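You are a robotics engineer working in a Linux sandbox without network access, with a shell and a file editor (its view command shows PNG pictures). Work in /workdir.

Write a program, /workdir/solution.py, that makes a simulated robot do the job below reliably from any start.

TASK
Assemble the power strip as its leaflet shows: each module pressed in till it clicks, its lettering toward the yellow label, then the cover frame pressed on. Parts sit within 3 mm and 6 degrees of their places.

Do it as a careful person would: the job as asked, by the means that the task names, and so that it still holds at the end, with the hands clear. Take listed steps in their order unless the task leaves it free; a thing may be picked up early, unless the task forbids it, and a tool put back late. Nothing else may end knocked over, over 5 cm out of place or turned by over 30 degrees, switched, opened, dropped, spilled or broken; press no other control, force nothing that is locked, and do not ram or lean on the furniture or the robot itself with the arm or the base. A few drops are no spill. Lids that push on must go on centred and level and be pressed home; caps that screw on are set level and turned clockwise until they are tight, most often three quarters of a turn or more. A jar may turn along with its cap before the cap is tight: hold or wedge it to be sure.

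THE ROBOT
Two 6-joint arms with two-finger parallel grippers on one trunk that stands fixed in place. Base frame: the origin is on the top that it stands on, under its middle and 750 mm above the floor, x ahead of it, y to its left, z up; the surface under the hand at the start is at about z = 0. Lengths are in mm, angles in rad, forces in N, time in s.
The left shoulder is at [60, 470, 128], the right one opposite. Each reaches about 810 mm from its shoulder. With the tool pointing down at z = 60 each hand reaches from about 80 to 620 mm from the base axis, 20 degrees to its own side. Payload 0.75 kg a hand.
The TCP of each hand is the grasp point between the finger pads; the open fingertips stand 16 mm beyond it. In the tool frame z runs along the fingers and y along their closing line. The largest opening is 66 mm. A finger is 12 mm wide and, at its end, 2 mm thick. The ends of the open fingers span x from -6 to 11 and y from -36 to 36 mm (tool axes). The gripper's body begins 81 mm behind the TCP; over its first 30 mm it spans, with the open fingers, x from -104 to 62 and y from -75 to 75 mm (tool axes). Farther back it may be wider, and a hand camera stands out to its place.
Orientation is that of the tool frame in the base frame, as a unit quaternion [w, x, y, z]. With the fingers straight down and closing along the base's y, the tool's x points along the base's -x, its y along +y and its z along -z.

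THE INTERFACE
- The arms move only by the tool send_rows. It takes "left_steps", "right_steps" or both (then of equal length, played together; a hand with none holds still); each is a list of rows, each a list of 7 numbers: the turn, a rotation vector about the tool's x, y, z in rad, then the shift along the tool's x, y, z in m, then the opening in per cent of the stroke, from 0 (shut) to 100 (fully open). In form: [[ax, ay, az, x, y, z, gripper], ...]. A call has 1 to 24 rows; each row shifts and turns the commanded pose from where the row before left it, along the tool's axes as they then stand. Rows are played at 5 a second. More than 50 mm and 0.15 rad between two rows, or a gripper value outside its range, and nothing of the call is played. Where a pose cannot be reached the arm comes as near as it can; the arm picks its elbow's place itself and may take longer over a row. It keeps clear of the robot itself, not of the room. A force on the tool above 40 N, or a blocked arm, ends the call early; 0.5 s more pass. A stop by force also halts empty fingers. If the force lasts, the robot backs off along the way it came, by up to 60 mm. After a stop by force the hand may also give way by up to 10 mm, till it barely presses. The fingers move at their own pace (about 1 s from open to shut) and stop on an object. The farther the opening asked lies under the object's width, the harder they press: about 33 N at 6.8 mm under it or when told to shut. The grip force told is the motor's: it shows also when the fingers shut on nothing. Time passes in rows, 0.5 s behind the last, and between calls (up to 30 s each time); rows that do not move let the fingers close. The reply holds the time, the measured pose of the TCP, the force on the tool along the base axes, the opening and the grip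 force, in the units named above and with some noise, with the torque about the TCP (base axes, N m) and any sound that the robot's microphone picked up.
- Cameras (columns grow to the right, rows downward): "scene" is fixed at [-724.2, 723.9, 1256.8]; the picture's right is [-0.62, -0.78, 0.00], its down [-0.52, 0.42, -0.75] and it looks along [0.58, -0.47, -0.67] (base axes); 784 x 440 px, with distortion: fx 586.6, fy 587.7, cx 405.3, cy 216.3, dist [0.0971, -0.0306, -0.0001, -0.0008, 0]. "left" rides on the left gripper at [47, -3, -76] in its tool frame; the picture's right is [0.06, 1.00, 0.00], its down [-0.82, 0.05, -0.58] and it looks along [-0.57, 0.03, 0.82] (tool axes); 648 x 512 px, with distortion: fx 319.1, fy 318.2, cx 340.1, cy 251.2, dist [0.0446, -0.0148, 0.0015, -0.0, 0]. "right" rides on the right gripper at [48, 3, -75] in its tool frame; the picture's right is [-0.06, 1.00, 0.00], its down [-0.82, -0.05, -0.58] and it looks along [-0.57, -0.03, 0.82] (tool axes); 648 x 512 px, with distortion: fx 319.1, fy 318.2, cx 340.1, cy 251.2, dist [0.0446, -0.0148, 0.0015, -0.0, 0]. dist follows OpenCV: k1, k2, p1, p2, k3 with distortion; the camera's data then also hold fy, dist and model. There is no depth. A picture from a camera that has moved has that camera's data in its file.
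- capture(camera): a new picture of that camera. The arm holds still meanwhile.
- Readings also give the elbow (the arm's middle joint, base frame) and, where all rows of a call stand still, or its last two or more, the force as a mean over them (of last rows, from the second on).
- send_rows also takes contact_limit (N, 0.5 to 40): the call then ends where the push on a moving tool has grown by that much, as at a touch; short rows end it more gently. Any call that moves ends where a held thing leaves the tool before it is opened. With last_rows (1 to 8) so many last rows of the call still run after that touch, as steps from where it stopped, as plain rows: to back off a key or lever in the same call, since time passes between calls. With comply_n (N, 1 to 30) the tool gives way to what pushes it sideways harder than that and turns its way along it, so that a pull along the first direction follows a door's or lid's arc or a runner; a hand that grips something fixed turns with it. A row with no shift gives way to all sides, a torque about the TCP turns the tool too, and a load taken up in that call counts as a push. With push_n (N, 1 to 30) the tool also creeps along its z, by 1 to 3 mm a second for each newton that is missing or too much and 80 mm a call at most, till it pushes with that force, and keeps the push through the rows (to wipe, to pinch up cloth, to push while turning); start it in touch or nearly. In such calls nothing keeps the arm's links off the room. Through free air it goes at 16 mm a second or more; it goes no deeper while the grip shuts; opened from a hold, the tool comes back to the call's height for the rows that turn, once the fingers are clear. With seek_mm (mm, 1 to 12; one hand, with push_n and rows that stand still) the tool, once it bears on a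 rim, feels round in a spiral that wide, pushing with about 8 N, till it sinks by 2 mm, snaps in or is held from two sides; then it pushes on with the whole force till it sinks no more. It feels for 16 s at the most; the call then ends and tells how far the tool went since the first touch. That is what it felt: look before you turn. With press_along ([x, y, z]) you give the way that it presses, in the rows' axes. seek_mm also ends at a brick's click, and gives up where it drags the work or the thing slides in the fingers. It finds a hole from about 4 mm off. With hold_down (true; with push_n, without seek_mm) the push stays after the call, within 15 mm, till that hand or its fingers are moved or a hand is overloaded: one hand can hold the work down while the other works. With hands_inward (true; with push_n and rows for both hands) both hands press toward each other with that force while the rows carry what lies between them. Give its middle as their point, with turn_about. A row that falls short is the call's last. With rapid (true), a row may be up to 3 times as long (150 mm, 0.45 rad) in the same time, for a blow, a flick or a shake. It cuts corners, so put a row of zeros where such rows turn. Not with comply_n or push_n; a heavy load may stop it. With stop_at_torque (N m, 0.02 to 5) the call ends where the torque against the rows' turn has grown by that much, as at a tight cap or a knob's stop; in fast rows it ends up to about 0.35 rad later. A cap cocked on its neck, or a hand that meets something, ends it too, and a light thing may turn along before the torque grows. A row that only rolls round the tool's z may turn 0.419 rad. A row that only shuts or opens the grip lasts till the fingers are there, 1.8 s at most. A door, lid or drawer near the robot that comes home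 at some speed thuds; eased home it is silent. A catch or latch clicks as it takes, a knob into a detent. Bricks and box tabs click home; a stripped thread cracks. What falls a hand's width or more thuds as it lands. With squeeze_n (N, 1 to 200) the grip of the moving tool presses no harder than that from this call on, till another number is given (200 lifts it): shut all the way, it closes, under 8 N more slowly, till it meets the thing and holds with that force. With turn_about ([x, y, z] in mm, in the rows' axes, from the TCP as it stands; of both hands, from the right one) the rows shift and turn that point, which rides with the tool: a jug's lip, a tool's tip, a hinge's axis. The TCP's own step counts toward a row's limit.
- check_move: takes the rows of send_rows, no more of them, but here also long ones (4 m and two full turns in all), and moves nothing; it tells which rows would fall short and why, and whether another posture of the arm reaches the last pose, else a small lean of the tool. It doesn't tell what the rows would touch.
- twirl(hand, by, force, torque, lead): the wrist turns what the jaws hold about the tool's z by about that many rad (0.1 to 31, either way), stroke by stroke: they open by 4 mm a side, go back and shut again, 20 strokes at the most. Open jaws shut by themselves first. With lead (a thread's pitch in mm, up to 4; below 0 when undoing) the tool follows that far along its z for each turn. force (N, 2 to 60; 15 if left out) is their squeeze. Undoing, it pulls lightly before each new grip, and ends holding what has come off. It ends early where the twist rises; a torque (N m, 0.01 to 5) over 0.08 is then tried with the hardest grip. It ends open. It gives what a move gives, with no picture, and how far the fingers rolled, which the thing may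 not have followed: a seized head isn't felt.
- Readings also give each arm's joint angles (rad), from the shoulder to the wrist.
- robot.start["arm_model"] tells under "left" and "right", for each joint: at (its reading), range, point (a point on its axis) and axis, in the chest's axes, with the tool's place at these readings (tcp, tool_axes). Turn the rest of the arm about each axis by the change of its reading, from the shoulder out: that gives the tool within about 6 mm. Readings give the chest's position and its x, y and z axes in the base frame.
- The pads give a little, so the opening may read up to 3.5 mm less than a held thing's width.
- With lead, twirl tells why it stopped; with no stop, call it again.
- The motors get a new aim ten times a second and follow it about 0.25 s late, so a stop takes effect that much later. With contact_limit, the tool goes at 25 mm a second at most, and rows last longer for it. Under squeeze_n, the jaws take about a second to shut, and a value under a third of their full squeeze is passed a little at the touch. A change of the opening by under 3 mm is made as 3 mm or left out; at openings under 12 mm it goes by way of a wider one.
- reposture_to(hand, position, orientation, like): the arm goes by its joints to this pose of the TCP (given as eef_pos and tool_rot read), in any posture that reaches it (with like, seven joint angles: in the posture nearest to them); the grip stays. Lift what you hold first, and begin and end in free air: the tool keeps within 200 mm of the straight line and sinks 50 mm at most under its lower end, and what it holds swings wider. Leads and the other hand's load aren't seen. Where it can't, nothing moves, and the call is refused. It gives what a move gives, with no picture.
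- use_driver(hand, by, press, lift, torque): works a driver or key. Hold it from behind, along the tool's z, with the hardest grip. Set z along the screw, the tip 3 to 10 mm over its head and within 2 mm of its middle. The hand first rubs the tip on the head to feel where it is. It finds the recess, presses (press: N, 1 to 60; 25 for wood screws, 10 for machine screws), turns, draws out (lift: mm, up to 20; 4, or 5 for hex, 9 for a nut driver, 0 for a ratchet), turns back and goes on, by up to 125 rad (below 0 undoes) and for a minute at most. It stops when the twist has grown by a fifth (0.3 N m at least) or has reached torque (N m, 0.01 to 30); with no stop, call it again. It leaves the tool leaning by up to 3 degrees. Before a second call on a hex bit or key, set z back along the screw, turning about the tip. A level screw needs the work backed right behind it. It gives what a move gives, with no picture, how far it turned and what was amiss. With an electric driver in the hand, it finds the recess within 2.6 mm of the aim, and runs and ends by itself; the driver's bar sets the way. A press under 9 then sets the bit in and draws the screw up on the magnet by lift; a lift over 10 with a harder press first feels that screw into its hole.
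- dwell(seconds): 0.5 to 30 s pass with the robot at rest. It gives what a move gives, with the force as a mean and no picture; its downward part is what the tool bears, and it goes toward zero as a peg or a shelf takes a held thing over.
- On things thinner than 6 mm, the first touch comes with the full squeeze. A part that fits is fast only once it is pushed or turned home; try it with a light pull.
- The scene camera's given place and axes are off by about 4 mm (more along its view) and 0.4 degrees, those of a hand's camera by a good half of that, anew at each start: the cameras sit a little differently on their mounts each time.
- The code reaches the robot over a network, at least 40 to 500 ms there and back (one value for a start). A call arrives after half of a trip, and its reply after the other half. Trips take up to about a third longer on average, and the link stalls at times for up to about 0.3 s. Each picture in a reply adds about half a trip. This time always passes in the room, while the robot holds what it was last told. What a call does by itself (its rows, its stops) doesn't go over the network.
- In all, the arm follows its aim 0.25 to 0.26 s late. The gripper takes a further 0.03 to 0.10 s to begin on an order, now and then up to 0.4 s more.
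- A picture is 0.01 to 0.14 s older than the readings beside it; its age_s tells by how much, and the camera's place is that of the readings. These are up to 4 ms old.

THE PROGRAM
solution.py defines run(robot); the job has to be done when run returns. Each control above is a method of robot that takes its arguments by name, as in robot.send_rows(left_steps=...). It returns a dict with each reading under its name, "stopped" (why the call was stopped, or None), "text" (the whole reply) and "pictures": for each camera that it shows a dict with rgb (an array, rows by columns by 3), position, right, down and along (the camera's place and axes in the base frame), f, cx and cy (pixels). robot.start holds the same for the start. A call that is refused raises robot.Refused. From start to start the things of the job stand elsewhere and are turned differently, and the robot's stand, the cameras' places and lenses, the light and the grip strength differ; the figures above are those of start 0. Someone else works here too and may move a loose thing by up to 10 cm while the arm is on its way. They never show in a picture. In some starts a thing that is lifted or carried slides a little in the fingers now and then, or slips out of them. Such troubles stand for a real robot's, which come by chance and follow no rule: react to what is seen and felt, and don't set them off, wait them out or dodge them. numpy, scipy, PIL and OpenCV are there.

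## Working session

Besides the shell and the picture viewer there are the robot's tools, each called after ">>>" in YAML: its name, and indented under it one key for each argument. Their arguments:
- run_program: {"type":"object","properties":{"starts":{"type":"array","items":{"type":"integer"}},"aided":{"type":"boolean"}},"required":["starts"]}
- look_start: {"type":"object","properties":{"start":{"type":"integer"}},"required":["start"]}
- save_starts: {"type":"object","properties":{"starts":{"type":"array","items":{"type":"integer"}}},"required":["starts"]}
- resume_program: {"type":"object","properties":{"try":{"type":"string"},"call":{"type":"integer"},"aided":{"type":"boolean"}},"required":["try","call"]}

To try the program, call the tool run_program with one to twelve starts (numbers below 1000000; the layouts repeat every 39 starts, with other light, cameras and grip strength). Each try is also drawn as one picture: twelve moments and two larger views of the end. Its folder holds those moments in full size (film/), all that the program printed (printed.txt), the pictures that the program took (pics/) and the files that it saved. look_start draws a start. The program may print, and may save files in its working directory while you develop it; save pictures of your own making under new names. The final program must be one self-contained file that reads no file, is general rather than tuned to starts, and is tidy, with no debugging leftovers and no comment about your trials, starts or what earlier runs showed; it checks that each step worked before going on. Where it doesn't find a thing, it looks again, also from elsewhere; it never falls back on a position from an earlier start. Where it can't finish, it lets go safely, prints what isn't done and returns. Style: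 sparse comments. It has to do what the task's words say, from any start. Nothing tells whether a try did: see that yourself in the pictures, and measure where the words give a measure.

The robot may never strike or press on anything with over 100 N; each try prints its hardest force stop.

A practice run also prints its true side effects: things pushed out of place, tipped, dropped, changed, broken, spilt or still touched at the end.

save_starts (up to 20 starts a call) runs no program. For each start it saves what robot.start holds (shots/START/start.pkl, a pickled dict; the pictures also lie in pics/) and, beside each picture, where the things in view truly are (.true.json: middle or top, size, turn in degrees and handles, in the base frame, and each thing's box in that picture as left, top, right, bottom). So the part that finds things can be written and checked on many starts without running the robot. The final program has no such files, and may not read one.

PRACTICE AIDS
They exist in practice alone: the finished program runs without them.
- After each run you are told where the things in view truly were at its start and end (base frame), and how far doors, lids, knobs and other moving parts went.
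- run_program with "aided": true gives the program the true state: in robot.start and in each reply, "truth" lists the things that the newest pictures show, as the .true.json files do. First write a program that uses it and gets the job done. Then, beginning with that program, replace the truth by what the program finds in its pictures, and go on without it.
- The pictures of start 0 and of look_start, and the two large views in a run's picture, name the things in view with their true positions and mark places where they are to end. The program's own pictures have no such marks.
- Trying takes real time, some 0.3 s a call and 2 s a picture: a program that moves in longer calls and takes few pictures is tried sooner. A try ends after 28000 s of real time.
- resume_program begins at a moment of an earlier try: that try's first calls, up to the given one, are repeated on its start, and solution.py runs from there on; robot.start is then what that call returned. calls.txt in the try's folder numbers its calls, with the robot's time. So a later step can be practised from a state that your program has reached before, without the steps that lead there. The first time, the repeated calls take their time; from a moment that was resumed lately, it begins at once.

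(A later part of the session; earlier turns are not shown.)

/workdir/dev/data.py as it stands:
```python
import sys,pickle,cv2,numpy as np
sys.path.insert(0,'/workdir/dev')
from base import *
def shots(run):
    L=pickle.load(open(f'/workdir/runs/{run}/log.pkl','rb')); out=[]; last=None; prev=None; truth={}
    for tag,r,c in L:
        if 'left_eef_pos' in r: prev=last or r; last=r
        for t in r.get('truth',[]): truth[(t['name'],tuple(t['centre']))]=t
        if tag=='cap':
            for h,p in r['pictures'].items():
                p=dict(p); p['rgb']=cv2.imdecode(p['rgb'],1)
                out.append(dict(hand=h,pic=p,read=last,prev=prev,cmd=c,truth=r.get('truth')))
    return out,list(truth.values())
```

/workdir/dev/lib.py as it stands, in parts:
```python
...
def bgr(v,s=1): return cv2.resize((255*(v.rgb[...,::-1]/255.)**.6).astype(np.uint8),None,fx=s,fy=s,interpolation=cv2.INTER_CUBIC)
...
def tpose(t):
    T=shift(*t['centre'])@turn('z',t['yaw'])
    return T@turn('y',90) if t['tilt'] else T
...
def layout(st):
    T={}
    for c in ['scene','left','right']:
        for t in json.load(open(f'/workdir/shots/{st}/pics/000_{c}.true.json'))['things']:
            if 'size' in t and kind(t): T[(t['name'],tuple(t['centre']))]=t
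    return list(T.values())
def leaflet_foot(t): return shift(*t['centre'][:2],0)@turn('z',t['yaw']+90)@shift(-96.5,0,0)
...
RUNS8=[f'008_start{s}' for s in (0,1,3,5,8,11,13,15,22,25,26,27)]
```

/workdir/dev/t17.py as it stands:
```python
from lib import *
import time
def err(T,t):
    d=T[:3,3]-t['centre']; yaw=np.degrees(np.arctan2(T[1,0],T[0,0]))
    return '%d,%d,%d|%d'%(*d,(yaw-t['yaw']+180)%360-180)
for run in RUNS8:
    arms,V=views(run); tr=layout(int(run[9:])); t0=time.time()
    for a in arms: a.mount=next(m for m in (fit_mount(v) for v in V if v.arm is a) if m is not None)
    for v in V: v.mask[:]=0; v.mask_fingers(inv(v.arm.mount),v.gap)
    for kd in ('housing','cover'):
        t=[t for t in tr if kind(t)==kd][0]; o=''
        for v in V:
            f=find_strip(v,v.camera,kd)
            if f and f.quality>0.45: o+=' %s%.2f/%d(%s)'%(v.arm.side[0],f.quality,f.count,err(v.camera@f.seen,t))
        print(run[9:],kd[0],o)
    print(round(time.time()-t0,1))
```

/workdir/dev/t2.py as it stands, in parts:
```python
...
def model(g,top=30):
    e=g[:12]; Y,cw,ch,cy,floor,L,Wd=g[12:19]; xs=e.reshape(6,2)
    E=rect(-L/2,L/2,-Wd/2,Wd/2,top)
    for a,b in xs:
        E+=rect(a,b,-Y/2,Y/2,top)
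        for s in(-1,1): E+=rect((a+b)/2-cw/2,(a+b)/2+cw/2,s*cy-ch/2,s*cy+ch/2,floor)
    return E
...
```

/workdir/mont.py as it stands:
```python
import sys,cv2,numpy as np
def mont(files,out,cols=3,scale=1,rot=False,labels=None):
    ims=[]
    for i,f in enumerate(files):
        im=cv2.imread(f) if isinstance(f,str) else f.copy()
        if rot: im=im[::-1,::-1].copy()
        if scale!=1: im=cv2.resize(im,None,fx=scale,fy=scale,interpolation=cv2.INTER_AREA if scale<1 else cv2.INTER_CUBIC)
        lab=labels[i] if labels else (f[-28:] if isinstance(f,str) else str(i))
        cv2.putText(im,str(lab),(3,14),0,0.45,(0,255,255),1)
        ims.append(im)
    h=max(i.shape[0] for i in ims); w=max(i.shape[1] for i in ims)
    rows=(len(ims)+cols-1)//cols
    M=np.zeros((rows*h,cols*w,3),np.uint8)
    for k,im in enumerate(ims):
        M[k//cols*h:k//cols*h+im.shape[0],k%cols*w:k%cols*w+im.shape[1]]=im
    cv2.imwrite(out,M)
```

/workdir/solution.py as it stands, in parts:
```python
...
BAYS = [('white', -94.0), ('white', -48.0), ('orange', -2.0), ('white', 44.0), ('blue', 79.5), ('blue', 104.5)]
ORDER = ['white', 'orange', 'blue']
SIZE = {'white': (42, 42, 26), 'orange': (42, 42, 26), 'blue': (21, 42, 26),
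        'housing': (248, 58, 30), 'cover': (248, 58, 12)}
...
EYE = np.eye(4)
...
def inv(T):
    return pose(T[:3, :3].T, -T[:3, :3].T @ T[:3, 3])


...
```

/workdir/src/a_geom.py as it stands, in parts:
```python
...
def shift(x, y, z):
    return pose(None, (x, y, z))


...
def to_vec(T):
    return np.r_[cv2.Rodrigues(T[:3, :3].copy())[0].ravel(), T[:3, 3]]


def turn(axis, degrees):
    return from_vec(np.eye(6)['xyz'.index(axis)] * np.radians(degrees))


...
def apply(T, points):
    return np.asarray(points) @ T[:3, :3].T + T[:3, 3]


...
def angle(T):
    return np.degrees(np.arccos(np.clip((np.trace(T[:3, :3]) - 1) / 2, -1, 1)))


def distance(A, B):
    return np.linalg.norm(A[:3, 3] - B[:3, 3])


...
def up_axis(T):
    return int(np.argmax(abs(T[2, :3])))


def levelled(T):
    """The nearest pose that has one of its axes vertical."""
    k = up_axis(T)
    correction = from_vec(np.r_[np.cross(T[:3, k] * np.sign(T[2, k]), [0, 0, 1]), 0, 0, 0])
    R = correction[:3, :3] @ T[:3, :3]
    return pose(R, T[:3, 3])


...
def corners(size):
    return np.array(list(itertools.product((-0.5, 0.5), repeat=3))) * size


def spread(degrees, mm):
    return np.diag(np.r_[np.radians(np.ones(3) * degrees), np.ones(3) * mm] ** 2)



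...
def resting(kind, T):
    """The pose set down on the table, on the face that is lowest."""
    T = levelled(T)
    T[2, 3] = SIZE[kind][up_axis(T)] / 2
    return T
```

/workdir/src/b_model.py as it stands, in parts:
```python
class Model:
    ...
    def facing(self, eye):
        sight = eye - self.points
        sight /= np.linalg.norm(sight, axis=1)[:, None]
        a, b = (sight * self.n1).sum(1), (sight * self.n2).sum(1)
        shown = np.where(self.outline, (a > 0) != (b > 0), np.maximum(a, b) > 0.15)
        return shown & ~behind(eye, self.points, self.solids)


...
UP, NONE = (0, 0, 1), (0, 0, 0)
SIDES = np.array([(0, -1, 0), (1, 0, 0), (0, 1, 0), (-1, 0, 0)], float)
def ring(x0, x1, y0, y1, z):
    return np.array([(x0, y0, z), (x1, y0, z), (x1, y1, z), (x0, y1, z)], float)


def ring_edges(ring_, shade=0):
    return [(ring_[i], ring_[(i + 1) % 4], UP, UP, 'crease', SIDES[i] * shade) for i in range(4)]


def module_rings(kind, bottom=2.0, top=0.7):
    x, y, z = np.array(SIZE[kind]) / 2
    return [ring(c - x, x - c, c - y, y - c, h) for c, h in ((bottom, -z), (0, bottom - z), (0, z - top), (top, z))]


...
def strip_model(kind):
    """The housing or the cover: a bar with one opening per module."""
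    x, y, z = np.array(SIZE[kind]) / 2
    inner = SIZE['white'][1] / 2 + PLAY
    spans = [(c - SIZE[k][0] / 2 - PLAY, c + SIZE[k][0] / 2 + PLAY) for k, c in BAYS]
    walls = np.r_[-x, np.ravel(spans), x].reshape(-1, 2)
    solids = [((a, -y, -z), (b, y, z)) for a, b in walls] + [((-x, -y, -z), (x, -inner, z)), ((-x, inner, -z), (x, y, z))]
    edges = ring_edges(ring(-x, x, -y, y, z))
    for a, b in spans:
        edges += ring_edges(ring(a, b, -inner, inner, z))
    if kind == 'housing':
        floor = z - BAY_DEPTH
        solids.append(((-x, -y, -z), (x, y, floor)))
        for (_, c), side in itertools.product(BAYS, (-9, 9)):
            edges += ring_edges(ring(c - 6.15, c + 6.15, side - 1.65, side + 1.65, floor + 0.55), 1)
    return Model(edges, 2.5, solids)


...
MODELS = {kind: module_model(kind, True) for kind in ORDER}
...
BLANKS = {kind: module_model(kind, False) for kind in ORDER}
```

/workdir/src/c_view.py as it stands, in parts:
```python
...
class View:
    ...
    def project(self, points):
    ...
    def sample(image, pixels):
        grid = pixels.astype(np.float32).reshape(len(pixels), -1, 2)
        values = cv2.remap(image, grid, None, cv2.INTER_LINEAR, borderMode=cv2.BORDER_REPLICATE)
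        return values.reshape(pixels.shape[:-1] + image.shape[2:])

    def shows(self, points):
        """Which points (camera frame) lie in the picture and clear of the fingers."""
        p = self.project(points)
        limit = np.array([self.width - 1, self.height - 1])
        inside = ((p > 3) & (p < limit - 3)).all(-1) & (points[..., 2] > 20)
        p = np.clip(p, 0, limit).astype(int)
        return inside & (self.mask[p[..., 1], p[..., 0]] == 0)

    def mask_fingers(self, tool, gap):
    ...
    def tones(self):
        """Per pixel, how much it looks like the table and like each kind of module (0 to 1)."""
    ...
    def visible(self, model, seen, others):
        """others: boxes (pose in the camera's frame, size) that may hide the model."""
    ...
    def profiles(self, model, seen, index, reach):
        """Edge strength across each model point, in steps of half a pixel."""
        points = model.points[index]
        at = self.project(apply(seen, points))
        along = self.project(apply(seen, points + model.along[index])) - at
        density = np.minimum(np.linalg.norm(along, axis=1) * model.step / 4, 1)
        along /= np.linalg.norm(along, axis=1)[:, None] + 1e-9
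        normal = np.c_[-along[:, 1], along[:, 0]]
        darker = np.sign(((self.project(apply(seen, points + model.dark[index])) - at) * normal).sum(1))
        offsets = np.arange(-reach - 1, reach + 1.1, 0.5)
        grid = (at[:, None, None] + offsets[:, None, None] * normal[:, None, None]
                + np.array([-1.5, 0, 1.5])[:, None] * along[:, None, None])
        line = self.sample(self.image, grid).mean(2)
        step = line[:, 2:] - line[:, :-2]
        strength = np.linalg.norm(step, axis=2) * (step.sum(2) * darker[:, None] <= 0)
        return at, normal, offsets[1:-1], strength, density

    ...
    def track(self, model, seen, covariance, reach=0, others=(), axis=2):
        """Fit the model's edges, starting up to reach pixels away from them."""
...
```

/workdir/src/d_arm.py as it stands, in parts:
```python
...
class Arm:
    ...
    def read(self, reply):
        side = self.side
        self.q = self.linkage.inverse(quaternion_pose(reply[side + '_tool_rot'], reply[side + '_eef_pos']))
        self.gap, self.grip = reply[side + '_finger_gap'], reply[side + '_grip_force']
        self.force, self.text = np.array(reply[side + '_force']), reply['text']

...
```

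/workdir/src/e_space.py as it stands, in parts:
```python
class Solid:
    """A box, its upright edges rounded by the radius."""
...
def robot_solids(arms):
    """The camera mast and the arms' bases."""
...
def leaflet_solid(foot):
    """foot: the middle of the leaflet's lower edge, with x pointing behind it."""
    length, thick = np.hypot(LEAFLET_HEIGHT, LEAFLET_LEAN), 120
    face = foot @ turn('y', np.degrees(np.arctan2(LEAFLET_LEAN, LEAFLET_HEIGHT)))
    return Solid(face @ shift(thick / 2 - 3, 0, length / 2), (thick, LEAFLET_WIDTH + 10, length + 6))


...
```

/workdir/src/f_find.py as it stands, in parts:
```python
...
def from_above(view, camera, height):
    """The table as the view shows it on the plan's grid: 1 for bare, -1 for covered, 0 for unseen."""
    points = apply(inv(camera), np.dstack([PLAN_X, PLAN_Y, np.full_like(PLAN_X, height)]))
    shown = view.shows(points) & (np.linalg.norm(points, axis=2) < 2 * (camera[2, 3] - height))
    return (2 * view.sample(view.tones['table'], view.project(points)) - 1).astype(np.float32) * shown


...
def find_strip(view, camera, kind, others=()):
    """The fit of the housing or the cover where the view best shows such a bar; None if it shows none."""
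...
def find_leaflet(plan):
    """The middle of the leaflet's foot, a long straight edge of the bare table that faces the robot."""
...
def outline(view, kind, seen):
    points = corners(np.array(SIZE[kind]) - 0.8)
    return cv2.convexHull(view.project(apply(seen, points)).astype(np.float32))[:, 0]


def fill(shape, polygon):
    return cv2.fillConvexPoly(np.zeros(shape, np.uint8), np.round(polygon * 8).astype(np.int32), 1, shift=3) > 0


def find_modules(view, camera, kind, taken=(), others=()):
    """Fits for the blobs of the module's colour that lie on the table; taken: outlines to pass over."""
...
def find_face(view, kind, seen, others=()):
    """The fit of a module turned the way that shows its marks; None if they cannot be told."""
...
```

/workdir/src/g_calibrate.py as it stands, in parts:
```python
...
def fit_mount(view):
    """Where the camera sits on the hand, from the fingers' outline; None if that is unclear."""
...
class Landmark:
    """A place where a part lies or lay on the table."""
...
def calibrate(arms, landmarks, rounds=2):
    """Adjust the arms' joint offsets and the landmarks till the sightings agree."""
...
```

View /workdir/v/a.png

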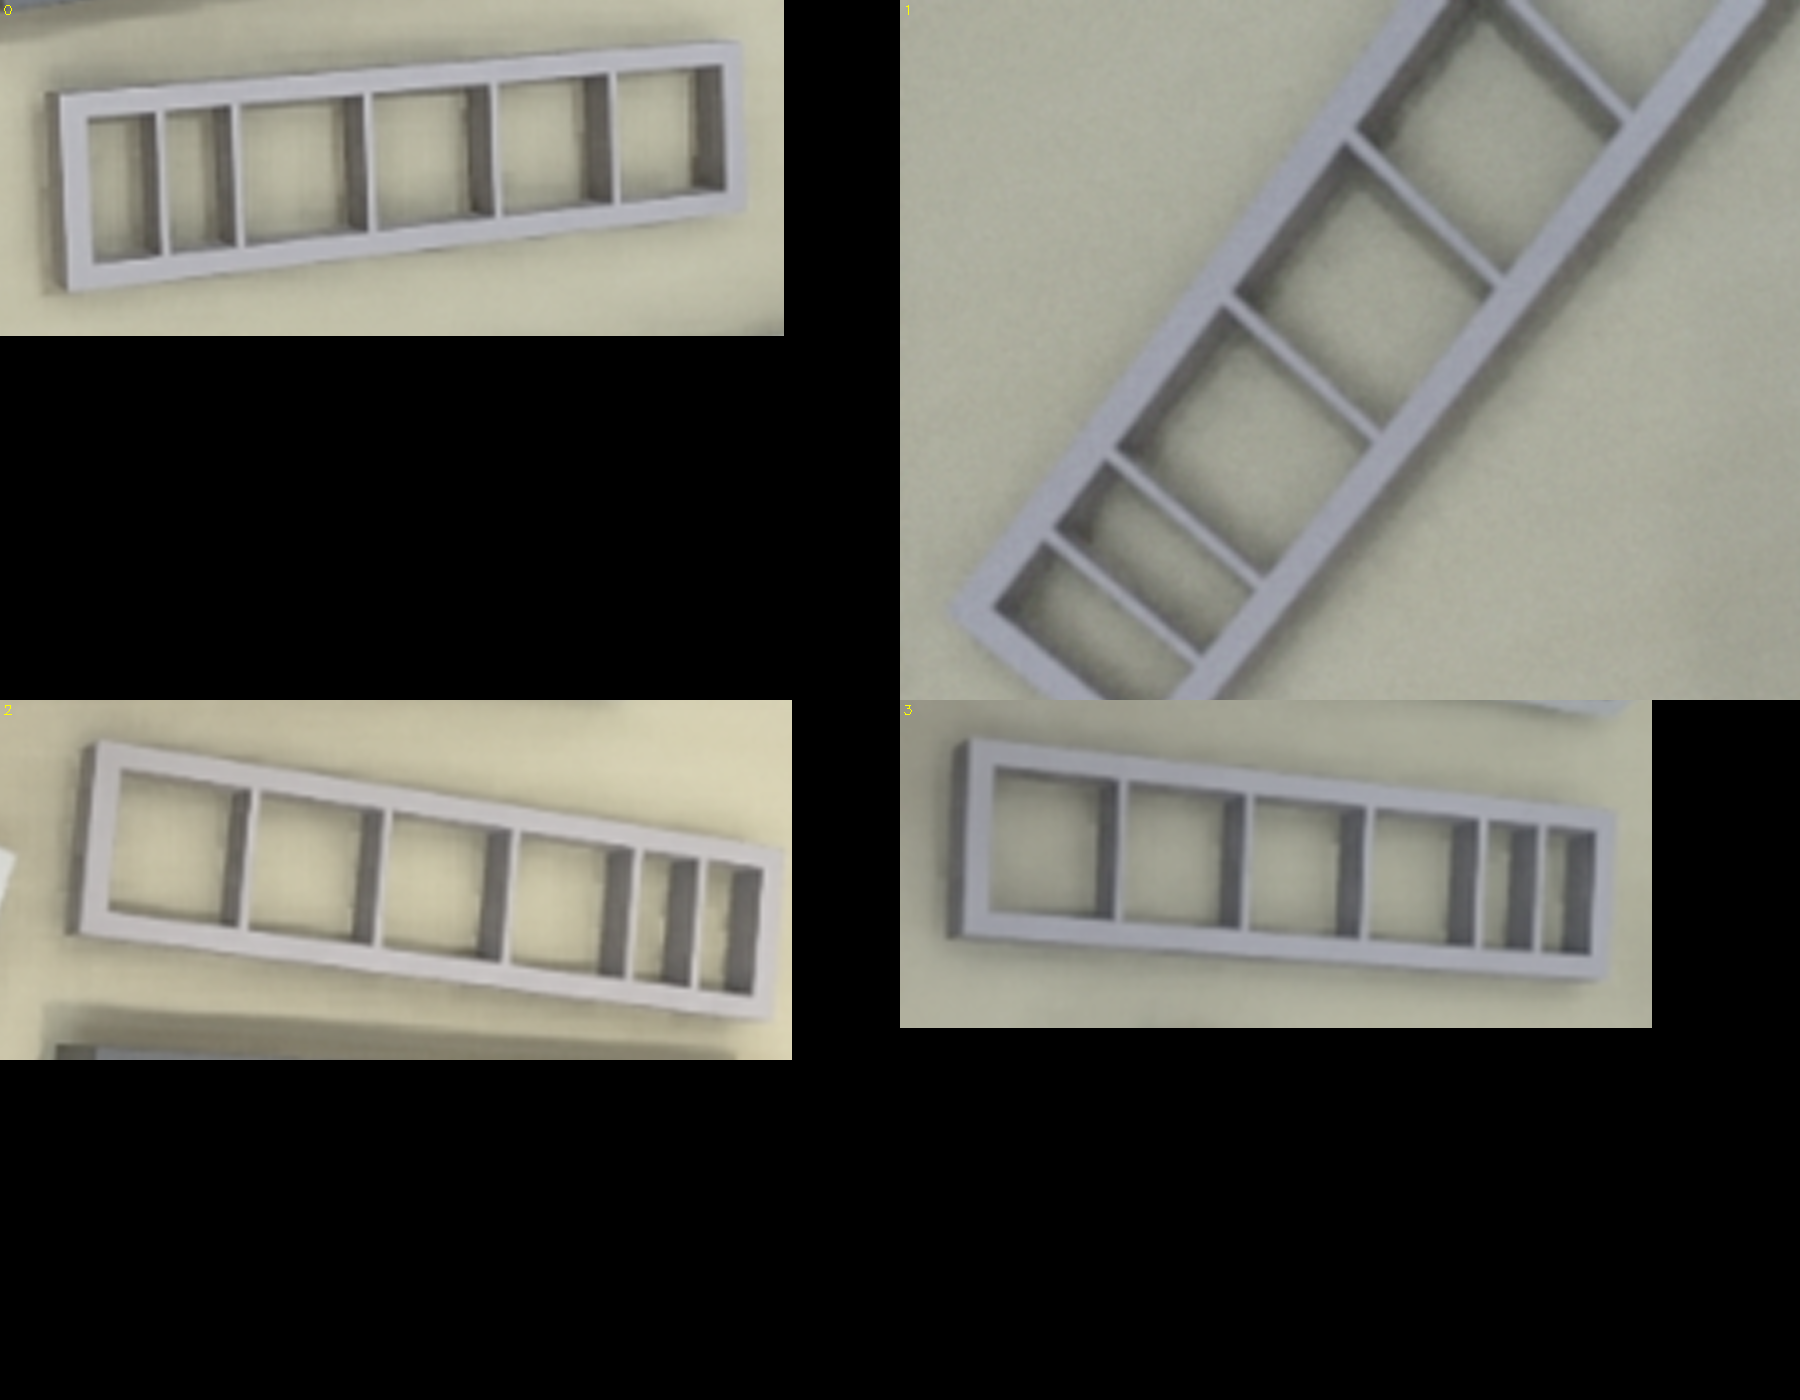

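```bash
cd /workdir; python - <<'E'
s=open('src/b_model.py').read()
s=s.replace("""    edges = ring_edges(ring(-x, x, -y, y, z))
    for a, b in spans:
        edges += ring_edges(ring(a, b, -inner, inner, z))
""","""    edges = wall_edges(ring(-x, x, -y, y, z), 1, 2 * z)
    for a, b in spans:
        edges += wall_edges(ring(a, b, -inner, inner, z), -1, 2 * z if kind == 'cover' else 0)
""")
s=s.replace("""def module_rings(""","""def wall_edges(top, outward, depth):
    \"\"\"The upper and lower edges of four walls, which look darker than what lies beside them.\"\"\"
    edges, drop = [], np.array([0, 0, depth])
    for a, b, normal in zip(top, np.roll(top, -1, 0), SIDES * outward):
        edges.append((a, b, UP, normal, 'crease', -np.array(UP)))
        if depth:
            edges.append((a - drop, b - drop, normal, normal, 'crease', UP))
    return edges


def module_rings(""")
open('src/b_model.py','w').write(s)
s=open('src/c_view.py').read()
s=s.replace("""        offsets = np.arange(-reach - 1""","""        sight = inv(seen)[:3, 3] - points
        darker *= (sight * model.n2[index]).sum(1) > 0.1 * np.linalg.norm(sight, axis=1)
        offsets = np.arange(-reach - 1""")
open('src/c_view.py','w').write(s)
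E
cd dev; python t17.py
```

```text
0 h  l0.62/458(-35,-4,6|0) l0.87/405(-18,-5,19|0) r0.76/712(8,-7,-7|1) r0.72/712(10,-2,-4|1) r0.66/530(3,-5,-12|3) r0.71/832(3,-8,-13|2) r0.72/494(-49,2,-21|-178)
0 c  l0.81/538(-11,-7,-11|178) l0.89/740(-18,-10,3|0) r0.77/542(6,-3,-2|0) r0.78/810(9,0,0|0) r0.71/763(3,-3,-7|1)
19.0
1 h  l0.84/415(9,9,-7|0) l0.73/650(9,4,-13|0) r0.89/520(0,1,-1|1) r0.89/728(0,4,-2|1) r0.85/730(-6,-2,-1|1) r0.84/453(-4,-3,-4|1)
1 c  l0.92/416(3,10,-11|0) l0.82/662(9,10,-4|0) l0.79/809(9,7,-9|0) r0.92/520(0,4,-2|1) r0.85/790(0,6,-2|1) r0.85/773(-6,2,-4|1)
17.5
3 h  l0.89/678(-19,-6,15|2) l0.85/606(-18,8,8|1) l0.79/710(-13,-20,14|2)
3 c  l0.87/284(-13,2,0|2) l0.87/518(-14,15,-7|2) l0.74/710(0,-1,0|3) r0.90/502(-11,-3,-2|0) r0.89/742(-8,-8,-3|0) r0.89/710(-10,-2,-2|0) r0.86/400(-8,-1,0|0)
13.8
5 h  l0.89/697(-30,-6,6|0) l0.90/674(-24,-19,21|1) l0.92/392(-27,-22,23|1) r0.92/286(-15,21,4|2) r0.79/738(-34,11,3|3)
5 c  l0.73/404(-26,-13,1|2) l0.89/621(-31,-6,-4|1) l0.83/729(-25,-20,10|1) r0.87/417(-6,20,8|3) r0.86/569(-13,28,0|3) r0.78/772(-31,17,2|4)
13.8
8 h  l0.73/568(22,10,-17|0) l0.45/235(-308,362,27|0) r0.87/644(8,-4,-6|2) r0.78/810(10,2,-4|2) r0.72/734(-2,-7,-9|2) r0.73/712(0,-13,-12|2)
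8 c  l0.87/475(19,9,0|0) l0.83/726(23,11,-13|0) r0.82/596(7,0,-4|2) r0.78/837(10,6,-1|2) r0.75/778(-3,-4,-7|2) r0.67/384(3,-15,12|-177)
15.1
11 h  l0.49/439(188,689,61|-84) l0.86/360(5,4,-12|-1) r0.89/614(-13,-1,2|-2) r0.88/423(-10,-11,3|-2) r0.86/327(-1,1,2|-3) r0.85/714(-5,10,3|-3) r0.82/643(-2,-1,0|-2)
11 c  l0.87/451(6,8,-8|-1) l0.89/718(11,1,-2|-1) l0.82/710(3,4,-11|0) r0.92/457(-4,-6,-5|-2) r0.88/576(-1,-16,-5|-1) r0.85/710(10,-2,-3|-2)
12.8
13 h  l0.87/498(14,7,-5|2) l0.79/817(25,-3,-12|2) r0.83/708(40,-46,-31|1) r0.89/708(52,-32,-7|0) r0.76/794(47,-43,-39|0) r0.62/531(39,-42,-40|-1)
13 c  l0.89/511(11,8,-6|1) l0.88/739(12,14,0|1) l0.80/805(25,6,0|1) r0.90/532(41,-43,-23|0) r0.80/810(53,-31,9|0) r0.61/674(46,-97,-10|0) r0.83/498(42,-43,-26|0)
15.7
15 h  l0.78/271(-11,-4,7|179) r0.87/712(-4,-11,-1|-1) r0.89/365(1,-18,3|-1) r0.83/712(7,-10,0|-2) r0.79/810(1,-1,-3|-2) r0.85/451(0,-12,-7|-1)
15 c  l0.88/369(-9,-10,0|0) l0.86/563(-8,-16,5|0) r0.91/676(-2,-15,-8|0) r0.84/837(4,-21,-1|0) r0.80/778(10,-14,-5|-1) r0.90/268(6,-7,-5|-1)
17.4
22 h  l0.86/624(0,0,-2|0) l0.86/810(1,0,-3|0) l0.88/714(3,-2,-2|0) l0.87/363(0,-3,-4|0) r0.65/452(-13,16,7|0)
22 c  r0.74/855(-7,9,-18|0) r0.80/302(-7,21,-16|-179) r0.73/690(-10,11,-3|0) r0.75/471(9,21,-6|-179)
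20.0
25 h  l0.90/491(-5,-12,3|0) l0.82/706(-4,-15,6|0) l0.75/134(-345,251,20|-2) r0.84/460(-14,12,3|0) r0.72/642(-12,19,8|0)
25 c  l0.73/493(-1,34,5|0) l0.88/612(-6,-12,2|0) l0.66/772(-3,-15,2|179) r0.85/418(-9,15,10|0) r0.82/587(-15,12,0|0) r0.77/685(-12,17,7|0)
18.5
26 h  l0.87/708(-8,-12,0|-1) l0.77/365(-10,-13,-6|-1) l0.89/712(-13,-13,0|-1) l0.74/789(-11,-8,1|-1)
26 c  l0.89/377(-14,-17,0|0) l0.81/594(-19,-19,5|0) r0.94/570(-4,3,1|-2) r0.84/824(-6,-5,-1|-2) r0.84/776(11,6,5|-2)
15.7
27 h  l0.78/629(-8,-23,1|2) l0.80/663(-14,-18,0|2) l0.72/786(-2,-26,-2|1) l0.78/567(8,-20,-3|2) r0.77/407(14,-10,-14|0) r0.71/259(14,-2,-27|179)
27 c  l0.89/468(0,-11,6|2) l0.86/743(-6,-6,0|2) l0.81/749(7,-14,6|1) r0.87/338(10,-10,-9|0) r0.87/526(14,-10,-2|0) r0.80/710(17,-9,-15|0)
15.9
```

```bash
cd /workdir; cat > src/h_world.py <<'E'

class Part:
    """A part lies on the table (mark), rides on a carrier (an arm or the housing), or is missing."""

    def __init__(self, kind):
        self.kind, self.size = kind, SIZE[kind]
        self.mark = self.carrier = self.offset = self.last_seen = None
        self.faced = False

    @property
    def missing(self):
        return self.mark is None and self.carrier is None

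    @property
    def pose(self):
        if self.carrier is None:
            return self.mark.pose
        return (self.carrier.tool if isinstance(self.carrier, Arm) else self.carrier.pose) @ self.offset

    @property
    def model(self):
        return MODELS[self.kind] if self.faced or self.kind not in ORDER else BLANKS[self.kind]

    def ride(self, carrier, offset):
        self.mark, self.carrier, self.offset = None, carrier, offset

    def lose(self):
        self.last_seen = self.last_seen if self.missing else self.pose
        self.mark = self.carrier = None
        self.faced = False


def grounded(view, kind, seen):
    """The resting pose on the line of sight to what was seen."""
    camera = view.camera
    T = camera @ seen
    height = resting(kind, T)[2, 3]
    T[:3, 3] = camera[:3, 3] + (T[:3, 3] - camera[:3, 3]) * (height - camera[2, 3]) / (T[2, 3] - camera[2, 3])
    return resting(kind, T)


def looks_like(view, kind, seen):
    """Whether the part's colour shows where it is taken to be."""
    x, y, z = np.array(SIZE[kind]) / 2
    if kind in ORDER:
        inside = fill(view.mask.shape, outline(view, kind, seen)) & (view.mask == 0)
        return inside.any() and view.tones[kind][inside].mean() > 0.4
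    rails = apply(seen, [(a, b, z) for a in np.linspace(-x + 4, x - 4, 25) for b in (4 - y, y - 4)])
    rails = view.project(rails[view.shows(rails)])
    if not len(rails) or view.sample(view.tones['table'], rails).mean() > 0.4:
        return False
    return (view.sample(view.tones['white'], rails).mean() > 0.4) == (kind == 'cover')


class World:
    """What is known of the table, kept up to date from the hand cameras' views."""

    def __init__(self, arms):
        self.arms, self.landmarks, self.leaflet = arms, [], None
        self.housing, self.cover = Part('housing'), Part('cover')
        self.modules = [Part(kind) for kind, _ in BAYS]
        self.parts = [self.housing, self.cover] + self.modules

    def lay(self, part, where):
        part.mark, part.carrier = Landmark(part.kind, where), None
        self.landmarks = [mark for mark in self.landmarks if mark.sightings] + [part.mark]

    def placed(self):
        return [part for part in self.parts if not part.missing
                and not (part.carrier is self.housing and self.housing.missing)]

    def solids(self, *left_out):
        feet = [shift(325, y, 0) for y in (-400, 0, 400)] if self.leaflet is None else [self.leaflet]
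        return (robot_solids(self.arms) + [leaflet_solid(foot) for foot in feet]
                + [Solid(part.pose, part.size) for part in self.placed()
                   if part not in left_out and not isinstance(part.carrier, Arm)])

    def hiding(self, camera, part):
        """The boxes, in the camera's frame, that may hide the part."""
        boxes = [(other.pose, other.size) for other in self.placed() if other is not part and other.kind != 'cover'
                 and not (other is self.housing and part.kind == 'cover')]
        if part is not self.cover and self.cover in self.placed():
            boxes += [(self.cover.pose @ shift(*(a + b) / 2), b - a) for a, b in MODELS['cover'].solids]
        if self.leaflet is not None:
            solid = leaflet_solid(self.leaflet)
            boxes.append((inv(solid.inverse), 2 * solid.half))
        return [(inv(camera) @ where, size) for where, size in boxes]

    def in_view(self, view, part, where):
        seen = inv(view.camera) @ where
        share = len(view.visible(part.model, seen, self.hiding(view.camera, part))) \
            / max(part.model.facing(inv(seen)[:3, 3]).sum(), 1)
        return share > (0.7 if part.kind in ORDER else 0.2) and distance(seen, EYE) < 560

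    def confirm(self, view, part, where, reach=6):
        """The part's fit if the view shows it at about that place, else None."""
        others, expected = self.hiding(view.camera, part), inv(view.camera) @ where
        far = distance(expected, EYE)
        fits = [view.track(part.model, expected, spread(2, 6), r, others, up_axis(where)) for r in (0, reach)]
        fit = max(fits, key=lambda fit: fit.merit)
        found = view.camera @ fit.seen
        sound = (fit.quality > 0.55 and angle(inv(levelled(found)) @ found) < (9 if part.kind in ORDER else 4)
                 and abs(found[2, 3] - where[2, 3]) < 4 + 0.04 * far and looks_like(view, part.kind, fit.seen))
        return fit if sound else None

    def note(self, view, part, fit):
        where = grounded(view, part.kind, fit.seen)
        if part.missing or distance(where, part.pose) > 3 + 0.02 * distance(fit.seen, EYE):
            self.lay(part, where)
        part.mark.add(view, fit)

    def recognise(self, view, part, fit):
        """Tell which way round the module lies, if the view shows its marks."""
        fit = find_face(view, part.kind, fit.seen, self.hiding(view.camera, part))
        if fit:
            part.faced = True
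            self.lay(part, grounded(view, part.kind, fit.seen))
            part.mark.add(view, fit)

    def see(self, view, wanted=None):
        """Update the loose parts that the view shows; gives their fits."""
        fits = {}
        for part in self.parts:
            if part.mark and self.in_view(view, part, part.pose):
                fit = self.confirm(view, part, part.pose, 20 if part is wanted else 6)
                if fit:
                    fits[part] = fit
                    self.note(view, part, fit)
                    if part.kind in ORDER and not part.faced:
                        self.recognise(view, part, fit)
        calibrate(self.arms, self.landmarks)
        return fits

    def candidates(self, view, part):
        """Places where the view may show the missing part."""
        camera, others = view.camera, self.hiding(view.camera, part)
        if part.kind not in ORDER:
            fit = find_strip(view, camera, part.kind, others)
            fits = [fit] if fit else []
        else:
            known = [other for other in self.placed() if other.kind == part.kind]
            taken = [outline(view, part.kind, inv(camera) @ other.pose) for other in known
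                     if apply(inv(camera), other.pose[:3, 3])[2] > 40]
            fits = find_modules(view, camera, part.kind, taken, others)
        places = [grounded(view, part.kind, fit.seen) for fit in fits if fit.quality > 0.5]
        if part.kind not in ORDER:
            places += [where @ turn('z', 180) for where in places]
        return places

    def search(self, views):
        """Find the missing parts: of the places that one view suggests, the one that all views bear out best."""
        for kind in ['housing', 'cover'] + ORDER:
            missing = [part for part in self.parts if part.kind == kind and part.missing]
            if not missing:
                continue
            places, rated = [], []
            for where in (where for view in views for where in self.candidates(view, missing[0])):
                if not any(distance(where, other) < 2.5 and angle(inv(where) @ other) < 2 for other in places):
                    places.append(where)
            for where in places:
                shown = [view for view in views if self.in_view(view, missing[0], where)]
                fits = [(view, self.confirm(view, missing[0], where)) for view in shown]
                fits = [(view, fit) for view, fit in fits if fit]
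                if fits:
                    merit = sum((fit.quality - 0.5) * fit.count ** 0.5 for _, fit in fits)
                    rated.append((merit * len(fits) / len(shown), where, fits))
            rated.sort(key=lambda entry: -entry[0])
            for _, where, fits in rated:
                if missing and self.has_room(missing[0], where):
                    part = missing.pop(0)
                    self.lay(part, where)
                    for view, fit in fits:
                        part.mark.add(view, fit)
                    calibrate(self.arms, self.landmarks)
                    for view, fit in sorted(fits, key=lambda entry: distance(entry[1].seen, EYE)):
                        if kind in ORDER and not part.faced:
                            self.recognise(view, part, fit)

    def has_room(self, part, where):
        points = apply(where, corners(np.array(part.size) * [0.6, 0.3, 0]))
        return all(solid.distance(np.vstack([points, where[:3, 3]])).min() > 0 for solid in self.solids(part)
                   if self.leaflet is not None or solid.bound < 200)

    def get_bearings(self, views):
        """A first calibration from the housing and the cover, then the leaflet's place."""
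        for part in (self.housing, self.cover):
            found = [(view, find_strip(view, view.camera, part.kind)) for view in views]
            found = [(view, fit, view.camera @ fit.seen) for view, fit in found
                     if fit and fit.quality > 0.7 and looks_like(view, part.kind, fit.seen)]
            groups = [[(view, fit) for view, fit, other in found if distance(where, other) < 90
                       and angle(inv(where) @ other) < 15] for _, _, where in found]
            if groups:
                group = max(groups, key=lambda group: sum((fit.quality - 0.6) * fit.count for _, fit in group))
                self.lay(part, group[0][0].camera @ group[0][1].seen)
                for view, fit in group:
                    part.mark.add(view, fit)
                calibrate(self.arms, self.landmarks, 6)
                part.lose()
        plans = np.array([from_above(view, view.camera, 0) for view in views])
        self.bare = np.where(plans.any(0), np.where(plans == 0, -1, plans).max(0), 0).astype(np.float32)
        score, foot = find_leaflet(self.bare)
        if score > 0.1:
            self.leaflet = foot

E
cat > dev/t19.py <<'E'
from lib import *
import time
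def err(p,tr):
    if p.missing: return p.kind[0]+':MISSING'
    T=p.pose; t=min((t for t in tr if kind(t)==p.kind),key=lambda t:np.linalg.norm(T[:3,3]-t['centre']))
    d=T[:3,3]-t['centre']; P=tpose(t)
    alts=[EYE]+([turn('y',180)] if t['tilt'] else [])
    if not p.faced and p.kind in ORDER: alts=[a@b for a in HALF_TURNS for b in ([EYE] if p.kind=='blue' else [EYE,turn('z',90)])]
    return '%s%s(%.0f,%.0f|%.0f)'%(p.kind[0],'' if p.faced or p.kind not in ORDER else '?',d[0],d[1],min(angle(inv(P@a)@T) for a in alts))
if __name__=='__main__':
  for run in (sys.argv[1:] or RUNS8):
    arms,V=views(run); tr=layout(int(run.split('start')[1])%39); t0=time.time()
    for a in arms: a.mount=next(m for m in (fit_mount(v) for v in V if v.arm is a) if m is not None)
    for v in V: v.mask[:]=0; v.mask_fingers(inv(v.arm.mount),v.gap)
    W=World(arms); W.get_bearings(V); t1=time.time(); W.search(V)
    lf=[t for t in tr if kind(t)=='leaflet']
    le=to_vec(inv(leaflet_foot(lf[0]))@W.leaflet)[2:5]*[57.3,1,1] if lf and W.leaflet is not None else W.leaflet is None
    print(run[9:],' '.join(err(p,tr) for p in W.parts),le,round(t1-t0),round(time.time()-t1),np.degrees(arms[1].offsets).round(1),flush=True)
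E
cd dev; python t19.py
```

```text
0 h(5,1|0) c(5,0|0) w(4,1|0) w(4,0|0) o(4,0|1) w(4,1|0) b?(5,2|0) b?(7,1|0) [1.   8.37 1.15] 15 22 [-0.7  0.2 -0.9  1.5  0.4  0.8]
1 h(3,-2|0) c(3,-2|0) w(5,-2|1) w(4,-1|0) o(1,-3|0) w(3,-4|0) b?(1,-1|0) b?(3,-2|1) [ 0.   11.34 -3.03] 15 25 [-0.6 -0.2 -0.4  0.2  0.5  1.3]
3 h(9,0|0) c(9,1|0) w(9,1|1) w(8,-1|1) o(10,1|0) w:MISSING b?(9,0|0) b?(8,1|0) True 16 18 [ 0.6  0.9 -1.2 -2.3 -1.1  0. ]
5 h(-0,2|0) c(1,2|0) w(2,1|0) w(1,1|0) o(1,3|0) w(2,6|0) b?(1,2|1) b?(-0,1|90) [-1.    7.58  4.21] 14 20 [ 0.2  1.2 -2.  -1.5  2.5  4.1]
8 h(2,-1|0) c(3,-1|0) w(3,1|0) w(2,-2|0) o(2,-1|0) w(3,-2|0) b(4,-0|0) b?(2,-1|0) [-1.  10.5  3. ] 20 27 [-0.9 -0.6 -0.2  1.8  0.2  2.2]
11 h(3,-2|0) c(3,-2|0) w(1,-4|0) w(3,-2|0) o(3,-2|0) w(2,-0|0) b?(5,-2|1) b?(2,-2|1) [ 0.   11.41  0.45] 15 23 [ 0.5 -0.3  0.1 -1.3 -0.9 -2.5]
13 h(2,7|1) c(3,8|0) w(-0,8|1) w(1,6|0) o(4,7|0) w(2,8|0) b?(-0,5|0) b?(3,6|90) [ 0.   11.03 12.02] 20 23 [-2.9 -1.5  0.5 10.2 -1.9 -1.7]
15 h(7,-0|0) c(7,1|1) w(4,1|0) w(4,1|1) o(8,2|0) w(8,-1|0) b?(4,1|0) b?(8,-1|90) [ 0.   12.57  4.47] 16 21 [-0.   0.2 -0.5  0.2 -1.4 -2.2]
22 h(-1,-0|0) c(-1,-3|0) w(-1,-2|0) w(-2,-2|0) o(-1,-2|0) w(-1,-3|0) b?(-1,-0|0) b?(-2,-4|1) [ 1.   5.5 -2. ] 18 24 [ 0.5 -0.  -0.2 -2.5  0.9  0.6]
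25 h(-2,-2|0) c(-1,-2|0) w(-1,-1|0) w(-1,-2|0) o(-3,-3|0) w(0,-3|0) b(-2,-3|1) b?(-2,-3|0) [0.  4.5 3. ] 16 20 [ 1.   0.7 -0.9 -3.2  1.8  0.5]
26 h(-2,2|0) c(1,0|1) w(-0,-0|0) w(0,1|0) o(-1,0|1) w(-2,1|0) b?(-0,0|0) b(0,-0|1) [0.  7.5 2. ] 17 24 [ 0.3  0.8 -0.9 -1.7  1.3 -3. ]
27 h:MISSING c(-2,4|0) w(-2,1|1) w(-1,2|1) o(-0,5|0) w(-6,5|1) b(-2,2|0) b(-4,2|1) [ 1.   3.5 12. ] 26 23 [-0.5  0.1 -0.6  2.7 -0.  -1.1]
```

```bash
cd /workdir; cat > dev/t20.py <<'E'
from lib import *
ims=[]
for run in ('008_start3','008_start27'):
    arms,V=views(run); tr=layout(int(run.split('start')[1])%39)
    for a in arms: a.mount=next(m for m in (fit_mount(v) for v in V if v.arm is a) if m is not None)
    for v in V: v.mask[:]=0; v.mask_fingers(inv(v.arm.mount),v.gap)
    W=World(arms); W.get_bearings(V); print(find_leaflet(W.bare))
    ims.append(cv2.resize(cv2.cvtColor(((W.bare+1)*127).astype(np.uint8),cv2.COLOR_GRAY2BGR),None,fx=1.5,fy=1.5))
    if run[-1]=='3':
        ims+=[bgr(V[i]) for i in (0,4)]
        for v in V[:5]:
            print([( (v.camera@f.seen)[:3,3],f.quality) for f in find_modules(v,v.camera,'white')])
    else:
        ims+=[bgr(V[i]) for i in (0,2)]
        for v in V:
            for w in W.candidates(v,W.housing)[:1]: print(w[:3,3],W.has_room(W.housing,w),[(round(f.quality,2) if f else None) for f in (W.confirm(u,W.housing,w) for u in V if W.in_view(u,W.housing,w))])
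mont(ims,'/workdir/v/a.png',cols=3,scale=0.9)
E
cd dev; python t20.py
```

```text
(np.float32(0.07527063), array([[  1.  ,  -0.03,   0.  , 225.  ],
       [  0.03,   1.  ,   0.  , 573.  ],
       [  0.  ,   0.  ,   1.  ,   0.  ],
       [  0.  ,   0.  ,   0.  ,   1.  ]]))
[(array([187.85, 265.52,  -7.93]), np.float64(0.5910079983662783))]
[(array([ 26.04, 279.58,  24.06]), np.float64(0.33621370808218476))]
[(array([ 23.43, 285.83,  21.69]), np.float64(0.3214006258509929)), (array([194.94, 253.4 ,  20.2 ]), np.float64(0.22746255643560032))]
[(array([188.01, 255.38,  11.12]), np.float64(0.6967526488345631))]
[(array([185.76, 258.61,   8.51]), np.float64(0.2999198098049016))]
(np.float32(0.22710313), array([[  1.  ,  -0.02,   0.  , 369.  ],
       [  0.02,   1.  ,   0.  , 243.  ],
       [  0.  ,   0.  ,   1.  ,   0.  ],
       [  0.  ,   0.  ,   0.  ,   1.  ]]))
[ 41.62 210.15  15.  ] True [None, None, None, None, None, None]
[ 41.09 209.62  15.  ] True [None, None, None, None, None, None]
[ 43.31 209.85  15.  ] True [None, None, None, None, None, None]
[ 42.4  212.37  15.  ] True [None, None, None, None, None, None]
[ 41.35 209.52  15.  ] True [None, None, None, None, None, None]
[ 43.  212.7  15. ] True [None, None, None, None, None, None]
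```

View /workdir/v/a.png

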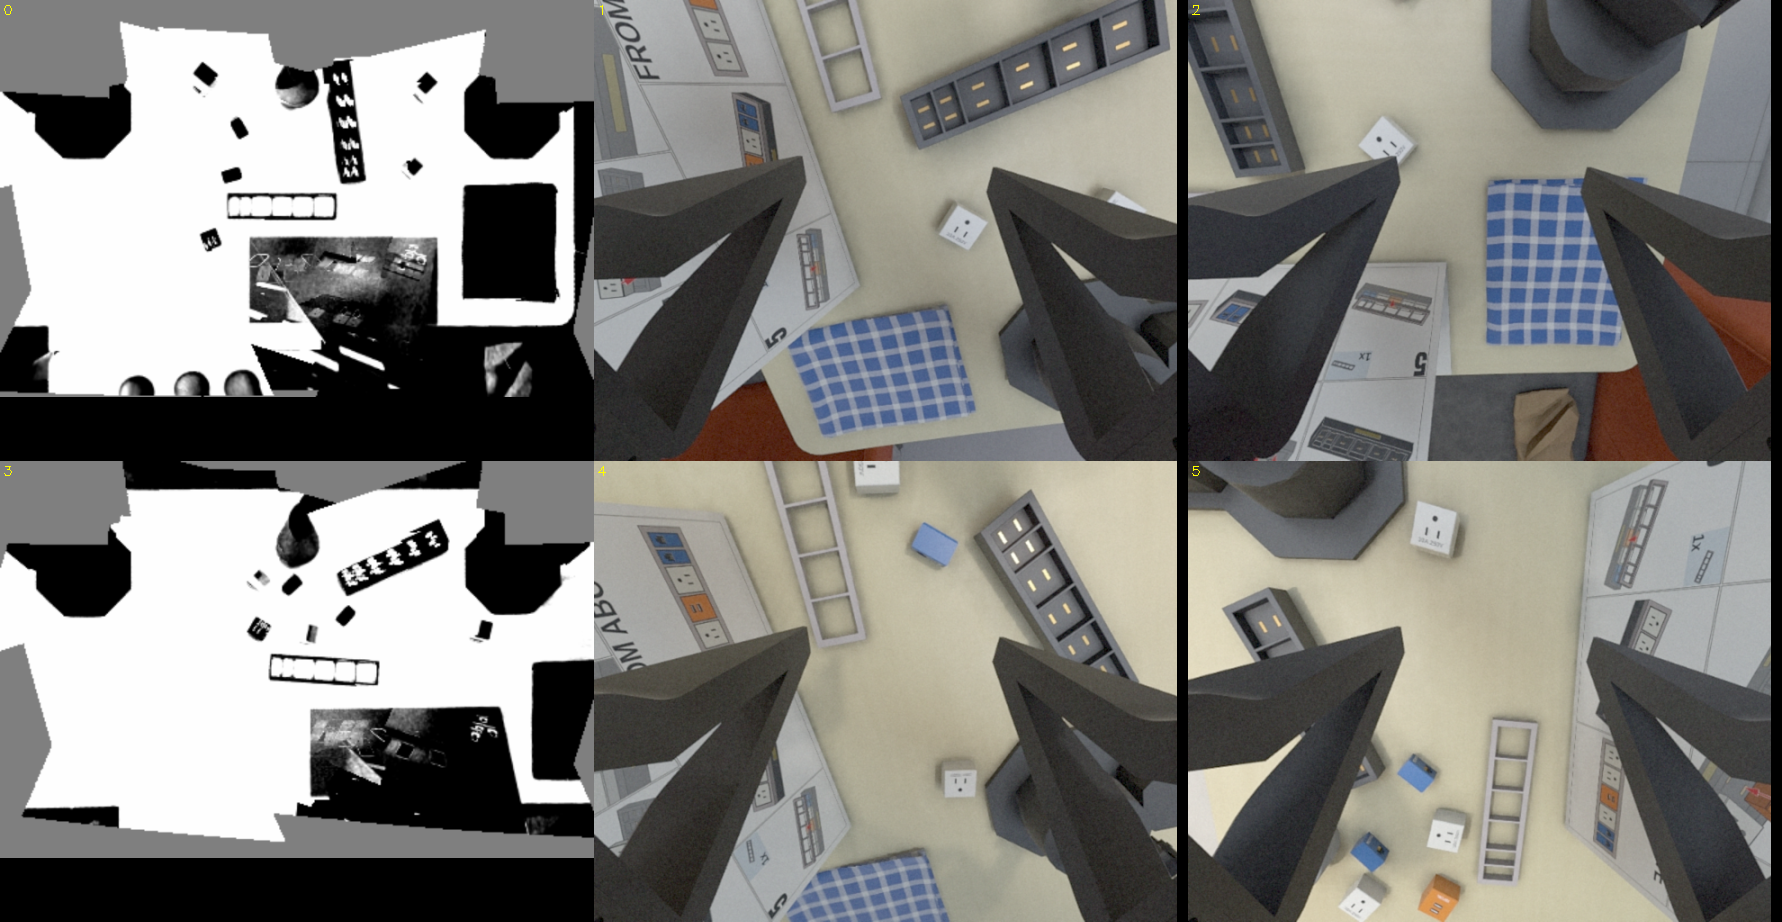

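```bash
cd /workdir; cat > dev/t21.py <<'E'
from lib import *
ims=[]
for run in ('008_start3','008_start27','008_start5','008_start15','008_start13'):
    arms,V=views(run); n=0
    for v in V[::2]:
        for kd in ('white','blue'):
            for f in find_modules(v,v.camera,kd)[:1]:
                c=v.project(f.seen[:3,3]); s=f.seen[2,3]/319*2.4
                M=np.array([[s,0,90-c[0]*s],[0,s,90-c[1]*s]])
                ims.append(cv2.warpAffine(bgr(v),M,(180,180),flags=cv2.INTER_CUBIC))
mont(ims[:40],'/workdir/v/a.png',cols=10)
E
cd dev; python t21.py
```

```text
(no output)
```

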